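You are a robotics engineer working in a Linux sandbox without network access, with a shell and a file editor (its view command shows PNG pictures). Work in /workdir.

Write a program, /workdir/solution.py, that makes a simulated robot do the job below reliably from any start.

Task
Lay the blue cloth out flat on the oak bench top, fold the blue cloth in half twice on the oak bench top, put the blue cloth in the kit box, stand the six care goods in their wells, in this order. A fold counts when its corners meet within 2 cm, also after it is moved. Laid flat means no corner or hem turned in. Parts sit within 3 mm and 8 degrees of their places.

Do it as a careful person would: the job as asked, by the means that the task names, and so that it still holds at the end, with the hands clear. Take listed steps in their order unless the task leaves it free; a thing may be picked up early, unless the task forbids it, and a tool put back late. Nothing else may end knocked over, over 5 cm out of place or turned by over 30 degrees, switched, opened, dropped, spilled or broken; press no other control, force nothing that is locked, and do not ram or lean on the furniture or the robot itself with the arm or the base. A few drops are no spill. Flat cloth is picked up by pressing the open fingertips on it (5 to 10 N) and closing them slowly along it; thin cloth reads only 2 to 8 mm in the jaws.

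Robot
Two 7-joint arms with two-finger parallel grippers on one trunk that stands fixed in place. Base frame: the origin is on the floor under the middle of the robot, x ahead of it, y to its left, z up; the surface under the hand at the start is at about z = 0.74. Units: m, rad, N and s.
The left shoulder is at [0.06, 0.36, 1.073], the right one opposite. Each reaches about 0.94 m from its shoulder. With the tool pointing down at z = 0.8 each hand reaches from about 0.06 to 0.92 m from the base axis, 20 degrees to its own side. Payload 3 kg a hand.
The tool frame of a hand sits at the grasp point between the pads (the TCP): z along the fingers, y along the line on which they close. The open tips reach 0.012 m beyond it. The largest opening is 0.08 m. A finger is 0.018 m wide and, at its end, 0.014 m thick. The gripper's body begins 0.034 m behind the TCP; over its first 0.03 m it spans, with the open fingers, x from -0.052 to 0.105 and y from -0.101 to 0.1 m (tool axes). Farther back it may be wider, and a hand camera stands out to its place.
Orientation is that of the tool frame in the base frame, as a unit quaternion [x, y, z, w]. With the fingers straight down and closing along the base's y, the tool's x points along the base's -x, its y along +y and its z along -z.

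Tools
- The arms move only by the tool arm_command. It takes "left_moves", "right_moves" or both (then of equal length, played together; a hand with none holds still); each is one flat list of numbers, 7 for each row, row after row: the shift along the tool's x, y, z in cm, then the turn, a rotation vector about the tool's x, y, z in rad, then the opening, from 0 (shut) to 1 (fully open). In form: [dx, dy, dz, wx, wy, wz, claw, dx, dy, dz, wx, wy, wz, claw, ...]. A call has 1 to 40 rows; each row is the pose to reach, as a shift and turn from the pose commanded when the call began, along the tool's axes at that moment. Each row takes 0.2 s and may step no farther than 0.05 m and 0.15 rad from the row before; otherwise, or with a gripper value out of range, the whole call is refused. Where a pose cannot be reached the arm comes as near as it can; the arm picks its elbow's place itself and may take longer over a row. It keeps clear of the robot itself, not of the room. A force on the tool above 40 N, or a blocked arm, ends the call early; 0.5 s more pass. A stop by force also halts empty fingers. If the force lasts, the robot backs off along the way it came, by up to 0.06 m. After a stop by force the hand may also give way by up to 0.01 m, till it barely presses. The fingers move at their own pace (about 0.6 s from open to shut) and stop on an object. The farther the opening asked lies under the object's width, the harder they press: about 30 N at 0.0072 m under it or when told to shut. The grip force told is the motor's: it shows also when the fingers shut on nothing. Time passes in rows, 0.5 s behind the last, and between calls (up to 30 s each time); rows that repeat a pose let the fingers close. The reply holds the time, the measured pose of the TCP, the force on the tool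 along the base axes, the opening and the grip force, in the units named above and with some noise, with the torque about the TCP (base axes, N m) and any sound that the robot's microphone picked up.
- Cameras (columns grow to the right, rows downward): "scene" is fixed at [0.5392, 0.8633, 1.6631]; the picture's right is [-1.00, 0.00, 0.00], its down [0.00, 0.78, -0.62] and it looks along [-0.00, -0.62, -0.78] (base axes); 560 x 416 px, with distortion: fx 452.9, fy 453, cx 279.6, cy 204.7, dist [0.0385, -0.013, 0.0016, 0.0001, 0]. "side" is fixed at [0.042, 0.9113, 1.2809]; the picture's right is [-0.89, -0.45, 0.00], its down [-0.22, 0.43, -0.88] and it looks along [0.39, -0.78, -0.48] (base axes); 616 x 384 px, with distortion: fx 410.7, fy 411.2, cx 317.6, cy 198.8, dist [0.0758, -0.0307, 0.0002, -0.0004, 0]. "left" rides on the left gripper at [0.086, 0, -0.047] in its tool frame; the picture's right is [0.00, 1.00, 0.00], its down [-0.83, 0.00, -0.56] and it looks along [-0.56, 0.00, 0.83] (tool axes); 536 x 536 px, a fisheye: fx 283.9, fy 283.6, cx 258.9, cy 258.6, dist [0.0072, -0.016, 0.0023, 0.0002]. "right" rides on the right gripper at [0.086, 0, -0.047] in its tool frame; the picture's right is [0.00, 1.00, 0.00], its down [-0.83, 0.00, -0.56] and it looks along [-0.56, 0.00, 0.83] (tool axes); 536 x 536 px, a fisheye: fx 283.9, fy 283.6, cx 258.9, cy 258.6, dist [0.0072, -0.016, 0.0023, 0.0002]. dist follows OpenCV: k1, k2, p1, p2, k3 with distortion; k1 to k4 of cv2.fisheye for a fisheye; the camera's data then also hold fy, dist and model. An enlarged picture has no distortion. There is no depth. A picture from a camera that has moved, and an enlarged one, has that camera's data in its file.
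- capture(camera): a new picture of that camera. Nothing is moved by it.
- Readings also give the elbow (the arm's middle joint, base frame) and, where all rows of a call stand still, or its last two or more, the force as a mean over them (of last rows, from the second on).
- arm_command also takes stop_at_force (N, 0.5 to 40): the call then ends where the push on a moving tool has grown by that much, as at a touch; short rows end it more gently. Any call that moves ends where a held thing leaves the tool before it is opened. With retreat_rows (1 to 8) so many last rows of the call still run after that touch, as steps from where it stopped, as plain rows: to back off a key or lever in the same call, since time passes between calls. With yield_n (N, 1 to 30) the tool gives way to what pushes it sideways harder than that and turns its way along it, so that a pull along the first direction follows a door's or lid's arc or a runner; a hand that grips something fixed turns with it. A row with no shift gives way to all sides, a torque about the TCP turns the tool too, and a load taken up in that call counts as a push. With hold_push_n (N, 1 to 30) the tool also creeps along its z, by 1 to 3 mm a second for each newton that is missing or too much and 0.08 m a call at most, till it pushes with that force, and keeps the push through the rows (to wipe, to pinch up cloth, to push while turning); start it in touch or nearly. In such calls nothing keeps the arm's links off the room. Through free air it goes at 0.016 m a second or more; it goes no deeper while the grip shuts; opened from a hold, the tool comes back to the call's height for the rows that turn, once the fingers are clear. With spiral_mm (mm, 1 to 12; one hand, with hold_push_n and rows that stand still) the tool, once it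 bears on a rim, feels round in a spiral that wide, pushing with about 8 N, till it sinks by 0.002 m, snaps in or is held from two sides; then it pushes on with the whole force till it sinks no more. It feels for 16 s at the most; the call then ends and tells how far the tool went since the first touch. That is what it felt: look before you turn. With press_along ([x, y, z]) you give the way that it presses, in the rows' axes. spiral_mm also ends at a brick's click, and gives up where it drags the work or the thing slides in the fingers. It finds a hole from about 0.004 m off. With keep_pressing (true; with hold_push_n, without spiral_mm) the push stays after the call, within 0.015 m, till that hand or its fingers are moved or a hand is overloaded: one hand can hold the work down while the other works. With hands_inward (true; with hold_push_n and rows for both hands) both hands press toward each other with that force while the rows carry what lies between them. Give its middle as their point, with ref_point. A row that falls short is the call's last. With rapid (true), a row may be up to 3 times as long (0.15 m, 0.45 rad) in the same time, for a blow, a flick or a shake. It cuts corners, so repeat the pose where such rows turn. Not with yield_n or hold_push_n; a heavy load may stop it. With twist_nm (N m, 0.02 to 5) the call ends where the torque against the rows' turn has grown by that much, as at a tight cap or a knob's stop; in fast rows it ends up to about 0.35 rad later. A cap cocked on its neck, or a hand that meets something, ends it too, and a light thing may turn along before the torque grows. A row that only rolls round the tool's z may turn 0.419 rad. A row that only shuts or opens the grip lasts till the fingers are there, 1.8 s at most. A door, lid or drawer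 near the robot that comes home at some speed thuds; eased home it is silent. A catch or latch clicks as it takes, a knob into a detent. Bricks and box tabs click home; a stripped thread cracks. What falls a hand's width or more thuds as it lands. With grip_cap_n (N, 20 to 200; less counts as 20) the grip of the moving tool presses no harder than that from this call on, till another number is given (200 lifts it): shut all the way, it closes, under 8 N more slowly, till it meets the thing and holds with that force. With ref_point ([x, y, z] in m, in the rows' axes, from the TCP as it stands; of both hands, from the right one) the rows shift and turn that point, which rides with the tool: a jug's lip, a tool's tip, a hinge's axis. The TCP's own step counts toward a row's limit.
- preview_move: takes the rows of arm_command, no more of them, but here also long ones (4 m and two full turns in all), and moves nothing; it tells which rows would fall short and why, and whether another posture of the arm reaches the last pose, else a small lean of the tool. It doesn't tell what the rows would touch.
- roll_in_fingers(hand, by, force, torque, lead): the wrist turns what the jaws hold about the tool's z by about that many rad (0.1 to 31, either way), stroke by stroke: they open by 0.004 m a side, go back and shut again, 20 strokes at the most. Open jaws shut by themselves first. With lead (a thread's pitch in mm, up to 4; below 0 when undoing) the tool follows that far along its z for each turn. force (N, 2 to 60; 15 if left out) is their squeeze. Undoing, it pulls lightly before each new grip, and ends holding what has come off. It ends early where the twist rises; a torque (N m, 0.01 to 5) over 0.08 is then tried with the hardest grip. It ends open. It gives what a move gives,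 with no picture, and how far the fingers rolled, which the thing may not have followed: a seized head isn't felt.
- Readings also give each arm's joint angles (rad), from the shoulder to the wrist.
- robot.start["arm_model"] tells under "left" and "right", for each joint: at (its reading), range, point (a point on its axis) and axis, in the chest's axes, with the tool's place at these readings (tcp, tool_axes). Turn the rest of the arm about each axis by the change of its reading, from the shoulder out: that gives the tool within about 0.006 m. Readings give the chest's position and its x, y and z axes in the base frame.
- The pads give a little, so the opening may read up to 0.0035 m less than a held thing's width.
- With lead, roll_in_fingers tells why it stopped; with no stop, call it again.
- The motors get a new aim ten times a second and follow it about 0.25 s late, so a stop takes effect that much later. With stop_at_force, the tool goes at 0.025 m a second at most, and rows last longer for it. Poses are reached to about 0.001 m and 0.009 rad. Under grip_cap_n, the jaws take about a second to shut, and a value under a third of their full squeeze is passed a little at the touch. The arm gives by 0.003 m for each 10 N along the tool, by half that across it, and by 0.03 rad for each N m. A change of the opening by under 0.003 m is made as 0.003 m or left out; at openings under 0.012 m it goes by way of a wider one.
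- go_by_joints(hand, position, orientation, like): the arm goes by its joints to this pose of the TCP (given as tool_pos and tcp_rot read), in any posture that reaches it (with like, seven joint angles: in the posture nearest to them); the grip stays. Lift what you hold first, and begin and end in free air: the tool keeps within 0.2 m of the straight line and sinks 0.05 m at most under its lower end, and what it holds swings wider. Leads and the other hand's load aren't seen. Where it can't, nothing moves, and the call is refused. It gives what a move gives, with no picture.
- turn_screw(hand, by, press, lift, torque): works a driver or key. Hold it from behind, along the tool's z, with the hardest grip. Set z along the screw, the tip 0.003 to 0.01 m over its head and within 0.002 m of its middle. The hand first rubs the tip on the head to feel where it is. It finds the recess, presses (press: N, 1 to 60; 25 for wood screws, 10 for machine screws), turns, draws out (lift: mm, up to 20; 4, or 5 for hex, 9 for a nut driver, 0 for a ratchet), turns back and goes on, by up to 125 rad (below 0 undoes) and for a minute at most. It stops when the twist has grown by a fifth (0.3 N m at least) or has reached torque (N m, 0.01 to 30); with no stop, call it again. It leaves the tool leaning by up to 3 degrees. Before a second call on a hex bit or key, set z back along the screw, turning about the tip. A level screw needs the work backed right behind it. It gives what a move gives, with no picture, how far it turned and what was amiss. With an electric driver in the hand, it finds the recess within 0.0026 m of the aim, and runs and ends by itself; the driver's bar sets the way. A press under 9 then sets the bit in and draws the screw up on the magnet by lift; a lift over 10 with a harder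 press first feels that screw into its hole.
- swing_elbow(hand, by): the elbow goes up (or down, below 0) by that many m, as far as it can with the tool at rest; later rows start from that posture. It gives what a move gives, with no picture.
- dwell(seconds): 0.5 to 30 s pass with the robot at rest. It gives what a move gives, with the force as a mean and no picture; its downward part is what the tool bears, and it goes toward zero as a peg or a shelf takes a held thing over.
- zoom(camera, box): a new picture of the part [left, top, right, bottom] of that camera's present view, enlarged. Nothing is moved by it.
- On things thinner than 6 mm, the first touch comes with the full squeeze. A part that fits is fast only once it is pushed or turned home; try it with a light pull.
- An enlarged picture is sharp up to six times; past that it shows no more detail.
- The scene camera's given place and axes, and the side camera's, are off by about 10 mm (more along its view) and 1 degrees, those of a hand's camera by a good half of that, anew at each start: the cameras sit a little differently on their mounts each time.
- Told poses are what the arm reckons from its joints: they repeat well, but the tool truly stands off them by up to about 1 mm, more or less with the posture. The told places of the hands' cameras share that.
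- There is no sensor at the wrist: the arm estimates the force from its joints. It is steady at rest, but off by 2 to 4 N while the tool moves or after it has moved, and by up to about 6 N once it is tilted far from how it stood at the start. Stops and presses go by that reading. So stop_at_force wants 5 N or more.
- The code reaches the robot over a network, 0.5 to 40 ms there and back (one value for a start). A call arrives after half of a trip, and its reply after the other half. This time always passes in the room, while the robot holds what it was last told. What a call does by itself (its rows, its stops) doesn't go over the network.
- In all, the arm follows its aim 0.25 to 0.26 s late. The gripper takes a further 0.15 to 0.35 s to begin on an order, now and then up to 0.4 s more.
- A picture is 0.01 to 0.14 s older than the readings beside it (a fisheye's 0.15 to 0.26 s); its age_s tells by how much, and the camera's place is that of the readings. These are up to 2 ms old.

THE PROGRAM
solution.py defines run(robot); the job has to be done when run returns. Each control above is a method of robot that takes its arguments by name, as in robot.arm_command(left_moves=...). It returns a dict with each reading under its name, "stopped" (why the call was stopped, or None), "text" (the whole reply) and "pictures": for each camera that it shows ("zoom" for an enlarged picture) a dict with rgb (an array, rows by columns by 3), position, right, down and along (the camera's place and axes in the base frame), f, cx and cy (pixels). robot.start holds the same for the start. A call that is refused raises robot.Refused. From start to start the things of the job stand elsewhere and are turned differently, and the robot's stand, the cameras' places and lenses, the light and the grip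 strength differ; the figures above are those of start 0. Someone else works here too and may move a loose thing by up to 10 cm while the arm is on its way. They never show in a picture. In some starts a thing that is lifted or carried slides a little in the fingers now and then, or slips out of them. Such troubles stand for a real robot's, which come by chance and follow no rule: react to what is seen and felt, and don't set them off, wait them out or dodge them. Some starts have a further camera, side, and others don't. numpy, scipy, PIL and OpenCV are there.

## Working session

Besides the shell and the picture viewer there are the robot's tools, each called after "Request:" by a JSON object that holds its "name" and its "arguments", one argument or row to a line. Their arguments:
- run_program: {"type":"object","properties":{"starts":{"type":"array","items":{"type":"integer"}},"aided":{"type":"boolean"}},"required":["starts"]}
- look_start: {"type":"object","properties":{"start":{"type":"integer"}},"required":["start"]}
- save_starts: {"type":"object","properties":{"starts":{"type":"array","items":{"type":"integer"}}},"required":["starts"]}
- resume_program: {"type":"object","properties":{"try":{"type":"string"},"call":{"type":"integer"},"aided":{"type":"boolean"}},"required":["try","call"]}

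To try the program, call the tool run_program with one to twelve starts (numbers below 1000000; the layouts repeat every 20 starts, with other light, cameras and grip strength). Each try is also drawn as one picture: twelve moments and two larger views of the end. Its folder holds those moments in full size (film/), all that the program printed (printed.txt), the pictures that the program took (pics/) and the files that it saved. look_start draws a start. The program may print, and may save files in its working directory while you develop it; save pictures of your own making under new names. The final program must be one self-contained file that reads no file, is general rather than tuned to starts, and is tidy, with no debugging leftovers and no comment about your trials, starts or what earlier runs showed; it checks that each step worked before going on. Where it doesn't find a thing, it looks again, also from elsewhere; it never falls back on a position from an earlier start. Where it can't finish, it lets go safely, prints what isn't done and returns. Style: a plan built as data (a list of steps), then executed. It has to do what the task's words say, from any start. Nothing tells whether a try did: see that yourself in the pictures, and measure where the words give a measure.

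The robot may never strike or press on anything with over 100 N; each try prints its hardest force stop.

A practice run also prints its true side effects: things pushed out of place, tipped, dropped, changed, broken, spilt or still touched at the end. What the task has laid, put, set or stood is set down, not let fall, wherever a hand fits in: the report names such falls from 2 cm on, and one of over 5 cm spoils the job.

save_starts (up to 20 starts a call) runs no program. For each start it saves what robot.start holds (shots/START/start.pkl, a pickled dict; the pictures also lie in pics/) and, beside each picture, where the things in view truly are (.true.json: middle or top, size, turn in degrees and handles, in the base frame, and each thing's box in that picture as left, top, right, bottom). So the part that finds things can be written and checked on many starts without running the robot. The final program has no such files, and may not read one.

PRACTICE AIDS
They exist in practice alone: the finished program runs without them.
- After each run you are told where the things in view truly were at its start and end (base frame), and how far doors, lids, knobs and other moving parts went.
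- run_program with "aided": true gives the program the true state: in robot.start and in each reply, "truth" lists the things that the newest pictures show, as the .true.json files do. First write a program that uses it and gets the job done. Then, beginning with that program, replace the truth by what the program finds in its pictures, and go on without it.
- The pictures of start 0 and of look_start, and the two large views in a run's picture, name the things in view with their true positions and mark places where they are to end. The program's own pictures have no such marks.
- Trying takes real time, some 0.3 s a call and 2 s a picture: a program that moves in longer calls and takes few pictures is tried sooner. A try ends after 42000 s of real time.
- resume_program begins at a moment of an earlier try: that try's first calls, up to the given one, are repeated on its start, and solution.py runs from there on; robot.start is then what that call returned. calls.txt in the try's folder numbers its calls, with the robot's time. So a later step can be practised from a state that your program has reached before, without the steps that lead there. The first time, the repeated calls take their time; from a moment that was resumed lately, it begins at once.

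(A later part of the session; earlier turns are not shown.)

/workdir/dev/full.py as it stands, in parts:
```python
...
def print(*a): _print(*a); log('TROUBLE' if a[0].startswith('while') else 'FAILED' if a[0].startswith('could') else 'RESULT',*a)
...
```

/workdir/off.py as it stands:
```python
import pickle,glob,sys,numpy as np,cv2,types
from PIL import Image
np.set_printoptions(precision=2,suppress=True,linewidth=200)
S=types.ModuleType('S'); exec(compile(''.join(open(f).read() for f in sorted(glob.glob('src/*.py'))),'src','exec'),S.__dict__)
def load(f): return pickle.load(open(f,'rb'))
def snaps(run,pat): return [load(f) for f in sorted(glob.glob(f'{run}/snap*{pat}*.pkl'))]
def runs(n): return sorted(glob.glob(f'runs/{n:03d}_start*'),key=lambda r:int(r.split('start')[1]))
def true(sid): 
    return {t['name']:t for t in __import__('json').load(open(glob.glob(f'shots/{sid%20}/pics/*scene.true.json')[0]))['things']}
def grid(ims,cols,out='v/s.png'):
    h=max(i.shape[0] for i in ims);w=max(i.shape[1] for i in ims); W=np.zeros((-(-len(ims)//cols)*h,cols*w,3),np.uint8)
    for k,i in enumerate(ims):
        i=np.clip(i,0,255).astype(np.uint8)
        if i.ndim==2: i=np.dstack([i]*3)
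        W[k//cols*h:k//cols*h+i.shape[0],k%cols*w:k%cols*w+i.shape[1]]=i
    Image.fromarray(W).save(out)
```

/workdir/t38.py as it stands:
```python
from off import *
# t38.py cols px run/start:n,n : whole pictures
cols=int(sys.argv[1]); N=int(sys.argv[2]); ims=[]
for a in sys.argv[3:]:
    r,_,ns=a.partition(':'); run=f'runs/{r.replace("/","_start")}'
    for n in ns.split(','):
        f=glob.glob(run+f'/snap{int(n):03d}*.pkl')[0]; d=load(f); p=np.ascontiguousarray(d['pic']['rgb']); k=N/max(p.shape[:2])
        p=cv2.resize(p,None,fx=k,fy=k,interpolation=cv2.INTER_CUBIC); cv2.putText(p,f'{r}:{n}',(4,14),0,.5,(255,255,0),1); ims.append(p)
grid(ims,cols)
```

```bash
cd /workdir; sed -n 517,540p runs/098_start145/log.txt | cut -c1-420; cat sumrun.sh lg.sh odd.sh; ./sumrun.sh 098 | cut -c1-260 | head -70
```

```text
hold {'left': 0.0022, 'right': 0.0024}
#404  n=15  real=2336 clk=924.3 L=[0.7668, 0.2989, 1.0502, -0.8486, 0.2012, -0.2275] F=[0.1, -1.3, 1.5] o=0.0022 g=25.3 e=0.365 q3=0.157 R=[0.768, 0.0828, 1.0513, 1.2549, 0.1817, 0.451] F=[-1.2, 0.8, 0.1] o=0.0024 g=24.9 e=-0.277 q3=0.731
#405  n=14 {'stop_at_force': 6} real=2339 clk=925.5 L=[0.7675, 0.3061, 1.0501, -0.8422, 0.2012, -0.2287] F=[-0.4, -3.4, 0.7] o=0.0022 g=24.8 e=0.3671 q3=0.155 R=[0.7669, 0.0746, 1.0496, 1.2577, 0.1735, 0.4485] F=[-1.1, 3.6, -0.5] o=0.0024 g=24.9 e=-0.2831 q3=0.737 STOP stopped in row 4 (left hand): the force on the tool changed by as much as was asked; the commanded pose now lies on the row's line, as far along as th
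#406  n=14  real=2350 clk=928.9 L=[0.4364, 0.2828, 0.7591, -0.8414, 0.1963, -0.2198] F=[3.0, -0.8, 3.5] o=0.0022 g=25.2 e=0.464 q3=0.972 R=[0.4379, 0.0552, 0.7595, 1.2517, 0.1435, 0.4248] F=[-0.2, 0.1, 0.4] o=0.0024 g=25.3 e=-0.2329 q3=0.284
#407  n=3  real=2354 clk=930.0 L=[0.4373, 0.2829, 0.7556, -0.8414, 0.1945, -0.219] F=[-1.1, -3.5, 12.1] o=0.0022 g=24.3 e=0.4651 q3=0.96 R=[0.4376, 0.0557, 0.756, 1.2534, 0.1419, 0.4263] F=[-1.8, 1.1, 0.2] o=0.0024 g=25.2 e=-0.232 q3=0.281
#408  n=10 {'hold_push_n': 6} real=2361 clk=932.5 L=[0.4227, 0.2969, 0.7555, -0.8395, 0.202, -0.2221] F=[2.3, -2.7, 8.6] o=0.0437 g=0.0 e=0.487 q3=0.997 R=[0.4266, 0.0525, 0.755, 1.2443, 0.1459, 0.4298] F=[6.3, 2.9, 10.3] o=0.0432 g=0.0 e=-0.227 q3=0.262
#409  n=6  real=2364 clk=934.2 L=[0.4224, 0.2974, 0.7568, -0.8395, 0.2029, -0.2202] F=[1.2, -1.6, 1.0] o=0.044 g=0.0 e=0.4859 q3=0.998 R=[0.4246, 0.0524, 0.755, 1.2472, 0.1437, 0.429] F=[2.2, 3.6, 3.6] o=0.0437 g=0.2 e=-0.227 q3=0.262
#410  n=5  real=2366 clk=935.7 L=[0.4223, 0.3248, 0.8574, -0.8395, 0.202, -0.2221] F=[-0.1, -2.8, 1.8] o=0.044 g=0.2 e=0.305 q3=1.204 R=[0.4246, 0.0238, 0.8536, 1.2488, 0.1441, 0.4245] F=[-1.2, 0.9, -0.4] o=0.044 g=0.1 e=-0.306 q3=0.642
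#411  n=11  real=2368 clk=938.0 L=[0.5142, 0.1568, 0.9994, -1.3693, 0.0505, 0.2616] F=[0.8, -1.9, 1.1] o=0.0799 g=0.0 e=0.142 q3=1.496 R=[0.5359, -0.1829, 0.9422, 1.4857, 0.0365, 0.1259] F=[-0.9, 1.3, 0.2] o=0.0799 g=0.1 e=-0.4379 q3=1.442 STOP stopped in row 10 (right hand): the arm was blocked (forearm on something outside); the commanded pose is now the measured one
TROUBLE while spreading the cloth: stopped on the way: stopped in row 10 (right hand): the arm was blocked (forearm on something outside); the commanded pose is now the measured one
#412  n=2  real=2368 clk=939.0 L=[0.5112, 0.1993, 1.0292, -1.3665, 0.0535, 0.2564] F=[2.1, -2.4, 1.0] o=0.0799 g=0.0 e=0.157 q3=1.347
#413  n=2  real=2369 clk=939.7 R=[0.5355, -0.1821, 0.9435, 1.4886, 0.0365, 0.1288] F=[-1.2, 0.1, 0.5] o=0.0799 g=0.0 e=-0.439 q3=1.447 STOP stopped in row 2 (right hand): the arm was blocked (forearm on something outside); the commanded pose is now the measured one
#414  n=2  real=2369 clk=940.6 L=[0.5096, 0.2384, 1.0592, -1.3678, 0.0535, 0.2593] F=[0.3, -0.9, 2.4] o=0.0799 g=0.1 e=0.1642 q3=1.218
#415  n=2  real=2370 clk=941.3 R=[0.5357, -0.1821, 0.9445, 1.4886, 0.0365, 0.1288] F=[-0.9, 0.0, -0.5] o=0.0799 g=0.1 e=-0.439 q3=1.45 STOP stopped in row 2 (right hand): the arm was blocked (forearm on something outside); the commanded pose is now the measured one
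#416  n=6  real=2371 clk=943.2 L=[0.5145, 0.2224, 1.0573, -1.3921, 0.0463, 0.2776] F=[-0.8, -1.3, 1.5] o=0.0799 g=0.1 e=0.1629 q3=1.267 R=[0.54, -0.1907, 0.9464, 1.4985, 0.0324, 0.1121] F=[-0.3, -0.3, 1.2] o=0.0799 g=0.0 e=-0.425 q3=1.429 STOP stopped in row 3 (right hand): the arm was blocked; the commanded pose is now the measured one
TROUBLE while spreading the cloth: stopped on the way: stopped in row 3 (right hand): the arm was blocked; the commanded pose is now the measured one
#417  n=2  real=2371 clk=944.1 L=[0.5122, 0.2617, 1.0875, -1.3934, 0.0494, 0.278] F=[1.7, -2.0, 2.0] o=0.0799 g=0.0 e=0.1699 q3=1.145
#418  n=2  real=2373 clk=946.0 R=[0.5409, -0.2161, 0.9681, 1.5042, 0.0362, 0.1106] F=[-1.5, -0.3, 0.8] o=0.0799 g=0.1 e=-0.4239 q3=1.63 STOP stopped in row 2 (right hand): the arm was blocked; the commanded pose is now the measured one
#419  n=2  real=2373 clk=946.9 L=[0.5108, 0.3017, 1.1178, -1.3934, 0.0481, 0.2765] F=[2.7, -3.7, -0.5] o=0.0799 g=0.0 e=0.1761 q3=1.044
#420  n=2  real=2374 clk=947.8 R=[0.5413, -0.229, 0.9788, 1.507, 0.0388, 0.1078] F=[-0.4, 1.6, 0.7] o=0.0799 g=0.2 e=-0.4362 q3=1.714 STOP stopped in row 2 (right hand): the arm was blocked (forearm on something outside); the commanded pose is now the measured one
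#421  n=8  real=2375 clk=950.1 L=[0.5498, 0.0922, 1.0402, -1.5708, -0.0029, 0.4536] F=[1.6, 0.1, 1.7] o=0.0799 g=0.2 e=0.123 q3=1.709 R=[0.58, -0.271, 0.9603, 1.5651, 0.0, 0.0028] F=[-0.1, 1.2, 0.6] o=0.0799 g=0.1 e=-0.4319 q3=1.297
#422 snap50 left see_lay-cloth-flat ([[0.61, 0.04, 0.754], [0.672, 0.304, 0.745], [0.406, 0.317, 0.744], [0.437, 0.039, 0.741]], 0.77, 0.774)
#423 go_by_joints n=0 {'hand': 'right'} real=2378 clk=952.9 R=[0.5802, -0.2708, 0.9605, 1.5651, 0.0042, 0.0014] F=[0.1, 1.6, -1.5] o=0.0799 g=0.1 e=-0.3429 q3=0.052
#424 go_by_joints n=0 {'hand': 'left'} real=2380 clk=956.9 L=[0.55, 0.0921, 1.04, -1.5708, 0.0, 0.4508] F=[0.7, -1.5, 3.4] o=0.0799 g=0.1 e=0.274 q3=-0.016
#!/bin/bash
# sumrun.sh RUN : cloth history per start
for d in runs/$1_start*; do f=$d/log.txt; echo "== ${d#*start} $(grep -h VARIANT $f | cut -c9-) real=$(grep -o 'real=[0-9]*' $f | tail -1 | cut -c6-)"; python3 - $f <<'PY'
import sys,re,numpy as np
o=[]
for l in open(sys.argv[1]):
    w=l.split()
    if l.startswith('SHAPE'):
        if w[1]=='end': continue
        if w[1].isdigit(): o.append(w[3][1:4])
        else:
            c=np.array(eval(l[l.index('[['):])); D=np.linalg.norm(c[:,None]-c,axis=2)
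            m=D.max() if w[1][:2]!='f1' else np.sort(D,axis=1)[:,1].max()
            o.append(f"\n   {w[1]} {l[l.index('frame')+6:l.index('|')].strip()} GAP={m:.0f}")
    elif l.startswith('GATHER'): o.append('g'+w[1][3:]+w[2][3:])
    elif l.startswith('WAY'): o.append('W'+w[1][1:]+w[2][:-2])
    elif l.startswith('FAILED'): o.append('<'+l.split(': ',1)[1].strip()[:40]+'>')
    elif l.startswith(('SMOOTH','LAY ','TOW','TROUBLE','BRUSH')): o.append({'SM':'s','LA':'L','TO':'T','TR':'!','BR':'b'}[l[:2]]+('o' if w[1]=='True' else ''))
print('  ',' '.join(o))
PY
done
#!/bin/sh
# lg.sh RUN START : non-call lines of a log
grep -v '^#\|^left_\|^right_\|^left\|^righ' runs/$1_start$2/log.txt | sed 's/np.float64//g; s/Pose(.*yaw=(\(.\{5\}\).*lean_x=(\(.\{5\}\).*lean_y=(\(.\{5\}\).*gap[^)]*)/yaw \1 \2 \3/' | cut -c1-${3:-170}
#!/bin/sh
# odd.sh RUN : unusual stops
for f in runs/$1_start*/log.txt; do grep -h 'STOP\|^TEXT' $f | grep -v 'changed by as much\|thud\|click' | sed "s|^|$(echo $f | sed "s/.*start//; s/.log.txt//") |; s/ [eog]=[-0-9.]*//g; s/ q3=[-0-9.]*//g; s/real=[0-9]* clk=[0-9.]*//; s/; the commanded.*//; s/\(\.[0-9][0-9]\)[0-9]*/\1/g; s/ out of reach, approached as far as the arm can//" | cut -c1-${2:-260}; done
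== 140 limit=75,FLAT=.003,TAUT=0 real=4615
   .24 T .25 L .45 L .92 s .96 s .96 s .97 s .97 L .85 b .86 b .83 L .93 s .94 s .96 W-1 
   f1 [151 299] miss 15 GAP=27 <the halves do not lie on each other> .51 L .51 L .52 L .55 L .45 To .30 L .40 L .38 L .29 L .84 L .91 s .97 s .98 s .97 s .98 L .91 s .88 s .91 s .89 s .90 L .93 s .95 s .95 s .96 s .96 L .91 s .81 L .90 b .91 L .88 s .85 L .84 
   f1 [144 292] miss 6 GAP=12 g026 
   f2 [152 165] miss 23 GAP=52 
   f2 [147 151] miss 11 GAP=29 
   f2 [149 158] miss 17 GAP=59 <the quarters do not lie on each other> .25 L .22 T .23 L .24 L .25 L .36
== 141 limit=75,FLAT=.006,TAUT=.241 real=2945
   .24 L .58 L .77 L ! .75 L .85 L .87 b .88 Lo .77 L .87 s .94 s .95 s .98 W-1 
   f1 [142 294] miss 6 GAP=4 g026 
   f2 [149 153] miss 15 GAP=21 
   f2 [141 237] miss 45 GAP=115 <the quarters do not lie on each other> .32 L .45 L .49 L .4 L .85 L .79 b .8 L .87 L .84 L .50 To .34 L .37 L .39 L .51 L .59 L .85 L .96 b .97 b .97 Lo .77 L .88 b .88 s .94 s .95 s .97 s .97 W-1 
   f1 [144 293] miss 6 GAP=8 g026 
   f2 [143 154] miss 9 GAP=16 
   f2 [142 146] miss 5 GAP=16 
   box [145 147] miss 6 GAP=21 
   box [145 147] miss 7 GAP=21
== 142 limit=75,FLAT=.003,TAUT=0 real=4546
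   <stopped on the way: stopped in row 5 (ri> .24 L .74 L .93 s .96 s .97 s .97 s .98 L .98 s .98 s .98 s .98 s .98 W1 
   f1 [145 291] miss 6 GAP=10 g023 
   f2 [152 176] miss 24 GAP=50 
   f2 [146 286] miss 60 GAP=202 <the quarters do not lie on each other> .35 L .51 L .96 s .97 s .97 s .98 W1 
   f1 [143 289] miss 5 GAP=7 g034 
   f2 [146 161] miss 13 GAP=34 
   f2 [152 163] miss 13 GAP=41 
   f2 [154 159] miss 14 GAP=43 <the quarters do not lie on each other> .27 L .28 L .63 L .85 L ! .84 L .95 s .98 s .98 W-1 
   f1 [145 291] miss 7 GAP=8 g076 
   f2 [147 163] miss 15 GAP=40 
   f2 [157 165] miss 18 GAP=53 
   f2 [161 161] miss 20 GAP=54 <the quarters do not lie on each other> .28 L .28 L .27 L .29 L .37 L .74 L .95 s .95 s .97 s .98 W1 
   f1 [144 291] miss 4 GAP=7 g042 
   f2 [148 151] miss 8 GAP=22 
   f2 [152 281] miss 61 GAP=219 <the quarters do not lie on each other> .34 L .75 L .92 b .94 Lo .76 b .78 L .94 b .95 L .91 s .98 s .98 s .98 s .99 W1 
   f1 [144 291] miss 4 GAP=8 g029 
   f2 [149 161] miss 18 GAP=32 
   f2 [151 161] miss 22 GAP=35 
   f2 [150 158] miss 11 GAP=36 <the quarters do not lie on each other> .27 L .18
== 143 limit=75,FLAT=.003,TAUT=0 real=4544
   .23 L .45 L .46 L ! .44 L .76 L .89 b .91 Lo .75 L .88 b .88 L .95 s .96 s .96 s .97 s .97 L .82 b .85 b .81 L .96 s .97 s .97 s .97 s .97 L .84 b .83 L .86 b .88 b .88 Lo .82 L .88 b .89 s .96 s .96 s .96 W1 
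   f1 [143 287] miss 4 GAP=3 g029 
   f2 [153 164] miss 16 GAP=28 
   f2 [148 156] miss 13 GAP=30 
   f2 [140 162] miss 18 GAP=45 <the quarters do not lie on each other> .24 L ! .23 T .24 L .20 L .34 L .90 s .93 s .96 s .97 s .97 L .90 b .93 Lo .77 b .79 L .95 s .94 b .94 Lo .71 L .95 b .96 s .96 s .97 s .97 s .97 L .94 s .96 s .97 s .97 s .97 W-1 
   f1 [143 290] miss 9 GAP=9 g026 
   f2 [143 160] miss 23 GAP=19 
   f2 [140 144] miss 14 GAP=16 
   f2 [134 149] miss 24 GAP=16 <the quarters do not lie on each other> .22 L .31 L .37 L .28 L .49 L .79 L ! .75 L ! .72 L ! .69 L .76
== 144 limit=75,FLAT=.003,TAUT=.241 real=4528
   .30 L .58 L .94 s .92 b .92 Lo .76 b .82 L .93 s .98 s .98 W1 
   f1 [144 291] miss 5 GAP=6 g029 
   f2 [148 175] miss 31 GAP=49 
   f2 [202 223] miss 89 GAP=190 <the quarters do not lie on each other> .35 L .43 L .85 b .90 b .90 b .90 L .93 s .95 s .97 W1 
   f1 [145 292] miss 4 GAP=6 g029 
   f2 [146 147] miss 8 GAP=55 
   box [151 151] miss 16 GAP=60 <the cloth is not inside the box> .26 T .32 L .49 L ! .35 L .53 L .87 b .88 s .81 L .89 s .93 b .94 Lo .76 L .94 b .96 s .96 s .97 s .97 s .98 W-1 
   f1 [142 293] miss 10 GAP=37 g039 
   f2 [147 158] miss 11 GAP=29 
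   f2 [147 164] miss 13 GAP=34 
   f2 [147 162] miss 13 GAP=32 <the quarters do not lie on each other> .25 L .24 L .49 L .71 L .94 b .95 Lo .75 L .36 L .82 L .78 L .92 b .94 b .95 s .95 s .97 s .97 s .97 L .94 b .96 s .96 s .96 s .96 s .97 L .92 b .94 L .93 L .91 To .35 L .67 L .91 b .92 b .
== 145 limit=75,FLAT=.006,TAUT=.241 real=4316
   .31 L .48 L .71 L .96 s .98 s .98 W1 
   f1 [144 289] miss 5 GAP=4 g027 
   f2 [144 171] miss 24 GAP=31 
   f2 [147 260] miss 44 GAP=187 <the quarters do not lie on each other> .35 L .57 L ! .56 L .89 b .94 Lo ! .88 b .93 Lo ! .81 L .80 b .81 Lo .63 To .24 L .21 L .31 L .23 L .23 L .32 L ! .34 To .26 L .73 L .49 L .50 L ! ! .76 L .87 s .84 b .86 L .91 s .93 s .95
== 146 limit=75,FLAT=.006,TAUT=0 real=4571
   .23 L ! .25 L .41 L .52 L .81 L .95 s .96 s .97 W1 
   f1 [144 291] miss 5 GAP=8 g094 
   f2 [161 162] miss 24 GAP=52 
   f2 [155 158] miss 28 GAP=33 
   f2 [158 284] miss 29 GAP=253 <the quarters do not lie on each other> .45 L ! .43 L .54 L .93 s .95 s .99 W1 
```

```bash
cd /workdir; ./sumrun.sh 098 | cut -c1-400 | grep -A3 "== 148"; grep edges runs/098_start148/log.txt; ./odd.sh 098 | grep -v "^145" | cut -c1-250 | head -40; python3 - <<'E'
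from off import *
last=None
for f in sorted(glob.glob('runs/098_start148/snap*.pkl')):
    d=load(f); j={t['name']:tuple(t['centre'][:2]) for t in d['truth'] or [] if 'bead' in t['name']}
    for k,v in j.items():
        last=last or {}
        if k not in last or np.abs(np.subtract(last[k],v)).max()>.004: print(f[-40:],k,v); last[k]=v
E
```

```text
== 148 limit=75,FLAT=.006,TAUT=0 real=4533
   .29 L .65 L ! .64 L .36 L .36 L .54 To .29 L .48 L .52 L .56 L .54 L .46 L .44 L .68 L .64 L ! .62 L .71 L .71 L .81 L .86 L .87 T .32 L .28 L .30 L .34 L .64 L .91 b .95 Lo .80 b .83 b .83 b .83 L .80 b .81 Lo .79 b .94 b .94 b ! .96 b ! .96 L ! .87 b ! .87 b ! .87 T .82 L .87 L .49 L .55 L .71 L .82 b .86 b .87 Lo .72 b .73 L ! .67 To .24 L .31 L .33 L .46 L .90 b .96 Lo .67 L .94 b .96 Lo .7
== 149 limit=75,FLAT=.006,TAUT=0 real=974
   .29 L .59 L .95 b .94 s .96 s .97 s .96 W1 
edges [ 0.1877  0.8922 -0.5404  0.6611] bay [ 0.4548 -0.12  ] work [0.55   0.1685]
140 #91  n=17 {'hold_push_n': 7}  L=[0.44, 0.32, 0.75, -1.09, -0.00, -0.00] F=[0.2, 2.2, 1.3] R=[0.58, 0.15, 0.75, 2.96, 0.00, -0.00] F=[-1.8, -1.0, -0.1] STOP stopped in row 6 (left hand): the force on the tool passed its limit at 55 N (the readings
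140 #297  n=10 {'hold_push_n': 6}  L=[0.42, 0.20, 0.75, -1.11, 0.0, 0.0] F=[-1.2, 2.1, -1.8] R=[0.42, -0.04, 0.75, 1.64, 0.00, -0.00] F=[-0.8, -1.9, 0.9] STOP stopped in row 9 (right hand): the force on the tool passed its limit at 40 N (the readings
140 #555  n=17 {'hold_push_n': 7}  L=[0.46, 0.19, 0.75, -0.84, 0.19, -0.22] F=[-3.1, 4.1, 2.4] R=[0.66, 0.21, 0.75, 0.78, 0.32, 0.32] F=[1.6, -1.2, 0.5] STOP stopped in row 12 (left hand): the force on the tool passed its limit at 48 N (the readings 
140 TEXT left hand: row 19 (row 19: the arm would meet the other arm; short by 0.02 m and 0.0 rad)
140 #645  n=1   L=[0.54, 0.12, 0.77, -2.25, 0.00, -0.00] F=[-0.1, 2.3, -1.8] R=[0.45, -0.06, 0.78, 1.59, -0.0, 0.00] F=[-0.6, -0.3, 0.5] STOP stopped in row 1 (right hand): the held thing left the tool
140 #694  n=17 {'hold_push_n': 7}  L=[0.44, 0.22, 0.75, -0.67, 0.11, -0.08] F=[-0.4, 1.7, 0.1] R=[0.65, 0.20, 0.75, 0.70, 0.22, 0.19] F=[-2.2, -2.7, -0.2] STOP stopped in row 12 (right hand): the arm was blocked (forearm on the other arm)
141 #204  n=18 {'hold_push_n': 14}  L=[0.53, 0.07, 0.75, -0.00, -0.0, -0.00] F=[-2.7, -0.1, 1.1] STOP stopped in row 17 (left hand): the held thing left the tool
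141 #356  n=17 {'hold_push_n': 7}  L=[0.45, 0.09, 0.75, -0.38, 0.28, -0.11] F=[-1.4, 1.0, 1.1] R=[0.57, -0.01, 0.75, 1.64, 0.00, 0.00] F=[-0.1, 0.1, 0.5] STOP stopped in row 10 (left hand): the held thing left the tool
142 #32  n=6   R=[0.37, -0.05, 0.86, 0.84, 0.00, 0.00] F=[1.4, 0.3, 0.8] STOP stopped in row 5 (right hand): the held thing left the tool
142 #185  n=18 {'hold_push_n': 14}  L=[0.63, 0.07, 0.75, -0.00, 0.00, 0.00] F=[0.4, -1.1, -0.4] STOP stopped in row 11 (left hand): the held thing left the tool
142 #287  n=4   L=[0.63, 0.08, 0.75, -0.01, 0.00, -0.00] F=[-0.2, -0.2, -0.3] STOP stopped in row 3 (left hand): the held thing left the tool
142 #334  n=24 {'stop_at_force': 6}  L=[0.33, 0.19, 1.05, -1.93, -0.05, -0.14] F=[0.0, -0.6, 0.5] R=[0.33, 0.00, 1.05, 1.67, -0.03, 0.29] F=[0.4, -0.1, 1.5] STOP stopped in row 8 (left hand): the held thing left the tool
142 #369  n=15   L=[0.43, 0.19, 0.84, -0.77, 0.21, -0.21] F=[2.3, 1.6, -0.4] R=[0.68, 0.20, 0.84, 0.77, 0.32, 0.31] F=[1.1, -1.2, -3.5] STOP stopped in row 15 (left hand): the arm was blocked (arm near the other arm)
142 #424  n=18 {'hold_push_n': 14}  L=[0.48, 0.08, 0.75, 0.01, 0.00, -0.00] F=[0.6, 0.3, 0.2] STOP stopped in row 15 (left hand): the held thing left the tool
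142 #756  n=18 {'hold_push_n': 14}  L=[0.63, 0.07, 0.75, 0.00, 0.01, 0.00] F=[0.2, 0.2, 1.6] STOP stopped in row 14 (left hand): the held thing left the tool
142 #801  n=17 {'hold_push_n': 7}  L=[0.58, 0.18, 0.75, -2.34, -0.00, -0.00] F=[0.3, 1.0, -0.3] R=[0.48, 0.06, 0.75, 0.78, 0.21, 0.21] F=[0.5, -3.1, 2.6] STOP stopped in row 10 (left hand): the held thing left the tool
143 #295  n=17 {'hold_push_n': 7}  L=[0.41, 0.28, 0.75, -1.53, 0.0, 0.0] F=[-0.5, -0.8, 0.6] R=[0.42, 0.06, 0.75, 0.96, 0.00, 0.00] F=[0.5, -0.7, 0.4] STOP stopped in row 6 (left hand): the force on the tool passed its limit at 50 N (the readings are
143 #393  n=18 {'hold_push_n': 14}  L=[0.63, 0.11, 0.75, 0.01, 0.00, -0.00] F=[-0.9, 0.2, 1.7] STOP stopped in row 15 (left hand): the held thing left the tool
143 #732  n=18 {'hold_push_n': 14}  L=[0.48, 0.11, 0.75, -0.01, 0.00, -0.00] F=[-3.2, 0.6, 1.9] STOP stopped in row 15 (left hand): the held thing left the tool
144 #355  n=12   L=[0.61, 0.15, 0.96, -0.34, 0.00, -0.00] F=[1.0, 0.0, 0.3] R=[0.64, -0.02, 0.95, 1.05, -0.00, -0.00] F=[0.3, -0.5, -0.2] STOP stopped in row 7 (left hand): the arm was blocked (arm near the other arm)
144 #561  n=25 {'stop_at_force': 6}  L=[0.78, 0.17, 1.05, -1.61, -0.01, -0.44] F=[2.3, 2.0, 0.4] R=[0.78, 0.02, 1.05, 0.87, 0.29, 0.34] F=[-1.0, -0.1, -1.1] STOP stopped in row 6 (left hand): the held thing left the tool
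144 #645  n=17 {'hold_push_n': 7}  L=[0.46, 0.29, 0.75, -1.30, -0.00, -0.00] F=[0.2, 0.5, -0.1] R=[0.57, 0.12, 0.75, 2.95, 0.00, 0.00] F=[0.4, 0.3, 2.0] STOP stopped in row 2 (left hand): the force on the tool passed its limit at 40 N (the readings a
144 #673  n=17 {'hold_push_n': 7}  L=[0.48, 0.21, 0.75, -0.79, 0.21, -0.21] F=[2.0, 1.2, 0.5] R=[0.69, 0.19, 0.75, 0.57, 0.38, 0.24] F=[-0.5, -2.6, -0.7] STOP stopped in row 12 (right hand): the arm was blocked (forearm on the other arm)
146 #190  n=1   L=[0.55, 0.29, 0.75, -1.52, 0.00, -0.00] F=[1.8, 0.0, 0.5] R=[0.43, 0.14, 0.75, -0.00, 0.0, 0.00] F=[-1.6, 1.2, -0.8] STOP stopped in row 1 (left hand): the arm was blocked (arm near the other arm)
146 #191  n=14   L=[0.55, 0.29, 0.79, -1.51, 0.01, -0.00] F=[0.6, -0.6, 1.2] R=[0.44, 0.14, 0.79, 0.01, 0.00, 0.01] F=[-2.3, 0.7, 2.1] STOP stopped in row 3 (left hand): the arm was blocked (arm near the other arm)
146 #526  n=18 {'hold_push_n': 14}  L=[0.48, 0.08, 0.75, -0.01, 0.00, -0.0] F=[-1.2, 0.6, 0.7] STOP stopped in row 17 (left hand): the held thing left the tool
146 TEXT right hand: row 10 (row 10: the arm is stretched; short by 0.00 m and 0.0 rad)
147 #478  n=17 {'hold_push_n': 7}  L=[0.44, 0.30, 0.75, -1.17, -0.00, 0.00] F=[1.3, 0.3, 1.8] R=[0.44, -0.01, 0.75, 0.78, -0.00, 0.00] F=[-0.6, 0.7, 1.2] STOP stopped in row 6 (left hand): the force on the tool passed its limit at 40 N (the readings 
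147 #504  n=17 {'hold_push_n': 7}  L=[0.50, 0.11, 0.75, -0.67, 0.00, -0.00] F=[0.1, 0.8, 2.4] STOP stopped in row 10 (left hand): the held thing left the tool
147 #519  n=10 {'hold_push_n': 6}  L=[0.66, 0.23, 0.75, -1.56, 0.00, -0.15] F=[-0.9, -0.4, 0.8] R=[0.66, -0.04, 0.75, 2.30, -0.20, 0.22] F=[-1.7, 0.9, 0.6] STOP stopped in row 6 (right hand): the force on the tool passed its limit at 40 N (the readin
147 #527  n=17 {'hold_push_n': 7}  L=[0.65, 0.19, 0.75, -1.60, -0.00, 0.00] F=[-0.6, 1.2, 1.8] R=[0.59, -0.08, 0.75, 1.41, 0.0, 0.0] F=[-2.1, 1.4, 1.3] STOP stopped in row 13 (right hand): the force on the tool passed its limit at 40 N (the readings 
147 #534  n=10 {'hold_push_n': 6}  L=[0.43, 0.32, 0.75, -1.38, -0.00, -0.00] F=[-1.1, 1.1, 2.9] R=[0.43, -0.02, 0.75, 1.62, 0.00, 0.00] F=[-1.7, 2.3, -0.1] STOP stopped in row 7 (left hand): the force on the tool passed its limit at 40 N (the reading
147 #542  n=17 {'hold_push_n': 7}  L=[0.53, 0.14, 0.75, 0.26, -0.00, 0.00] F=[0.7, 0.1, 3.6] R=[0.42, -0.01, 0.75, 1.79, -0.00, -0.00] F=[-2.6, 2.5, -0.1] STOP stopped in row 8 (right hand): the force on the tool passed its limit at 40 N (the reading
147 #549  n=10 {'hold_push_n': 6}  L=[0.66, 0.19, 0.75, 0.82, 0.01, 0.00] F=[1.0, 0.1, 1.5] R=[0.66, -0.02, 0.75, 2.36, 0.0, 0.0] F=[-0.7, 0.8, 2.1] STOP stopped in row 6 (right hand): the force on the tool passed its limit at 40 N (the readings are 
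147 #571  n=17 {'hold_push_n': 7}  L=[0.64, 0.14, 0.75, 0.22, 0.00, 0.00] F=[-0.2, -0.6, 1.5] R=[0.60, -0.04, 0.75, 1.07, 0.00, 0.00] F=[-0.7, 4.4, 3.0] STOP stopped in row 12 (right hand): the arm was blocked (forearm on the other arm)
147 #597  n=17 {'hold_push_n': 7}  L=[0.45, 0.21, 0.75, -1.00, -0.00, 0.00] F=[0.7, 0.6, 1.2] R=[0.46, 0.00, 0.75, 0.81, 0.00, -0.00] F=[-1.3, 1.0, 2.5] STOP stopped in row 12 (left hand): the force on the tool passed its limit at 42 N (the readings 
147 #823  n=18 {'hold_push_n': 14}  L=[0.63, 0.07, 0.75, -0.00, 0.00, 0.00] F=[0.2, -0.7, 1.0] STOP stopped in row 15 (left hand): the held thing left the tool
147 #908  n=2 {'hold_push_n': 10, 'spiral_mm': 4}  R=[0.44, -0.44, 0.77, -0.12, 0.00, -0.00] F=[-0.5, 2.5, 2.5] STOP stopped in row 2 (right hand): it sank and bears again, or is held from two sides
147 #921  n=1   R=[0.28, -0.40, 0.77, -0.10, -0.44, 0.04] F=[-0.4, 2.9, 1.1] STOP stopped in row 1 (right hand): the force on the tool passed its limit at 40 N (the readings are from after the stop)
148 #86  n=1   L=[0.63, 0.28, 0.75, -2.27, -0.09, -0.11] F=[-1.5, -0.4, -0.9] R=[0.45, 0.24, 0.75, 2.14, -0.24, 0.38] F=[-0.1, 3.0, 0.9] STOP stopped in row 1 (left hand): the arm was blocked (arm near the other arm)
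t148/snap001_see_look-the-bench_left.pkl purple seed bead jar (0.825, 0.38)
t148/snap001_see_look-the-bench_left.pkl green seed bead jar (0.835, 0.47)
t148/snap001_see_look-the-bench_left.pkl orange seed bead jar (0.82, 0.56)
t148/snap061_see_lay-cloth-flat_left.pkl green seed bead jar (0.815, 0.489)
t148/snap061_see_lay-cloth-flat_left.pkl purple seed bead jar (0.869, 0.461)
```

```bash
cd /workdir; grep -n "def let_go" -A22 src/f_goods.py; grep -n "def set_aside" -A26 src/f_goods.py; grep -n "within_reach" src/f_goods.py
```

```text
318:    def let_go(self):
319-        """Rises, and sets what the fingers hold down on the bench: beside the box, else wherever the hand is."""
320-        arms = self.arms
321-        if arms.asked_gap["right"] == 0 and arms.pose("right").z < 0.81 and self.missed:
322-            arms.set_gap(["right"], self.missed[-1].gap)
323-        arms.move({"right": [arms.pose("right")._replace(z=max(arms.pose("right").z, CLEAR_Z))]}, step=GENTLY)
324-        for put_down in (self.set_aside, self.set_down_here):
325-            if self.hold and arms.asked_gap["right"] == 0 and arms.gap("right") > 0.005:
326-                with suppress(Trouble):
327-                    put_down()
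328-
329-    def set_down_here(self):
330-        self.lower(self.arms.pose("right")._replace(z=BENCH_Z + self.hold.height), CLEAR_Z)
331-        self.release()
194:    def set_aside(self):
195-        """Sets the held good down beside the box, out of the cloth's way."""
196-        room = self.room
197-        spots = np.array(list(product(np.arange(room.edges[0] + 0.05, room.edges[1] - 0.12, 0.01),
198-                                      np.arange(room.edges[2] + 0.13, room.bay[1] + 0.02, 0.01))))
199-        xy = self.freest(spots[(norm(spots - room.bay) > 0.15) & (np.abs(norm(spots - SHOULDER["right"][:2]) - 0.55) < 0.19)])
200-        self.set_down(self.any_yaw([self.hold], xy, BENCH_Z)[0])
201-
202-    def freest(self, spots):
203-        """Of these spots, one with room round it."""
204-        room = self.room
205-        if not len(spots):
206-            raise Trouble("there is no free spot in reach")
207-        posts = room.posts(but=self.hold.good)
208-        free = (norm(spots[:, None] - posts[:, :2]) - posts[:, 2] + 0.04 * (posts[:, 3] <= BOX_TOP_Z)).min(1)
209-        return spots[np.argmax(np.minimum(free, 0.10) + 0.3 * np.minimum(spots[:, 0] - room.edges[0], 0.10)
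210-                               + 0.1 * np.minimum(norm(spots - room.bay), 0.22)
211-                               - 0.02 * norm(spots - room.wells[self.hold.good]))]
212-
213-    def set_in_the_open(self, yaws):
214-        """Sets the held good down left of the box, far out, where the hand can lean most; yaws are from the way out."""
215-        room, shoulder = self.room, SHOULDER["right"][:2]
216-        for radius in (0.76, 0.72, 0.68, 0.62, 0.55):
217-            spots = [xy for xy in shoulder + radius * unit(np.arange(0.3, 0.95, 0.05)).T
218-                     if room.edges[0] + 0.1 < xy[0] < room.edges[1] - 0.15 and xy[1] > room.bay[1]
219-                     and room.beyond_box(xy) > 0.12]
220-            if spots:
```

```bash
cd /workdir; a=$(grep -n "snap60 " runs/098_start148/log.txt | cut -d: -f1); b=$(grep -n "snap61 " runs/098_start148/log.txt | cut -d: -f1); sed -n "$((a-12)),$((b+1))p" runs/098_start148/log.txt | sed 's/ [eog]=[-0-9.]*//g; s/real=[0-9]* //' | cut -c1-300; python3 t38.py 4 400 098/148:58,59,60,61
```

```text
SHAPE 36 area 0.944 frame [288 289] miss 33 [225 285 239 285] [357 378] tips [19, 7, 38, 0] | open 0.93 top 0.764 [237 260 248 242 378 317] [[124, -136], [-112, -114], [-128, 146], [117, 105]]
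BRUSH [19, 38] D=413 [array([0.7402, 0.3175, 0.758 , 0.7516]), array([0.5539, 0.1434, 0.758 , 0.7516])]
#488  n=25  clk=1138.1 L=[0.7406, 0.3177, 0.7715, 0.7499, -0.0007, 0.0019] F=[-0.3, 0.6, -0.1] q3=-0.274 R=[0.5548, 0.1444, 0.7711, 0.7491, 0.0, 0.0] F=[0.0, 1.4, -0.4] q3=0.291
#489  n=5  clk=1140.3 L=[0.7403, 0.3184, 0.7541, 0.7499, -0.0007, 0.0019] F=[-0.8, 0.9, -1.5] q3=-0.265 R=[0.5539, 0.1433, 0.7555, 0.7491, 0.0, 0.0] F=[-0.8, 1.7, -0.2] q3=0.283
#490  n=14  clk=1143.7 L=[0.8198, 0.3917, 0.7548, 0.7517, 0.0011, 0.0026] F=[-2.6, -0.6, -0.3] q3=-0.265 R=[0.5015, 0.0935, 0.7542, 0.7562, 0.0019, 0.0007] F=[-0.6, 2.3, -0.7] q3=0.279
#491  n=5  clk=1145.2 L=[0.8243, 0.404, 0.84, 0.6751, -0.0234, 0.0363] F=[-33.3, -3.1, -17.0] q3=-0.288 R=[0.4861, 0.08, 0.8544, 0.7562, 0.0037, 0.0015] F=[-0.2, 1.8, -0.8] q3=0.36
TROUBLE while spreading the cloth: the left hand fell short
#492  n=2  clk=1146.0 L=[0.8261, 0.4058, 0.8434, 0.6435, -0.0202, 0.0544] F=[0.9, 0.4, -1.5] q3=-0.291 STOP stopped in row 2 (left hand): the force on the tool passed its limit at 46 N (the readings are from after the stop); the commanded pose is now the measured one
#493  n=2  clk=1146.9 R=[0.4719, 0.0457, 0.884, 0.758, 0.003, 0.0033] F=[0.5, 2.2, -0.7] q3=0.393
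#494  n=2  clk=1148.0 L=[0.8297, 0.4226, 0.8524, 0.591, -0.0319, 0.0635] F=[-0.8, 2.5, -1.3] q3=-0.29 STOP stopped in row 2 (left hand): the force on the tool passed its limit at 40 N (the readings are from after the stop); the commanded pose is now the measured one
#495  n=2  clk=1148.9 R=[0.4574, 0.0118, 0.914, 0.7562, 0.003, 0.0033] F=[-0.9, 1.7, -1.1] q3=0.422
#496  n=23  clk=1154.0 L=[0.5518, 0.09, 1.0405, -1.5664, -0.0038, 0.4478] F=[1.2, 0.5, -1.0] q3=0.044 R=[0.5806, -0.2711, 0.9607, 1.5708, 0.0, -0.0028] F=[-0.4, 1.2, -1.6] q3=0.251
#497 snap60 left see_lay-cloth-flat ([[0.831, 0.157, 0.746], [0.589, 0.173, 0.741], [0.568, 0.433, 0.746], [0.816, 0.4, 0.741]], 0.95, 0.761)
#498  n=8  clk=1156.3 L=[0.7048, 0.2105, 1.0406, -1.5722, 0.0032, 0.4505] F=[1.1, 1.6, -1.4] q3=-0.059 R=[0.5801, -0.2712, 0.96, 1.5708, 0.0014, -0.0014] F=[-0.6, 2.1, -1.7] q3=0.251
#499 snap61 left see_lay-cloth-flat ([[0.831, 0.157, 0.746], [0.589, 0.173, 0.741], [0.568, 0.433, 0.746], [0.816, 0.4, 0.741]], 0.95, 0.761)
SHAPE 37 area 0.962 frame [288 291] miss 28 [228 285 245 287] [361 382] tips [20, 10, 35, -1] | open 0.95 top 0.761 [242 260 250 243 381 321] [[130, -134], [-112, -118], [-133, 142], [115, 109]]
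```

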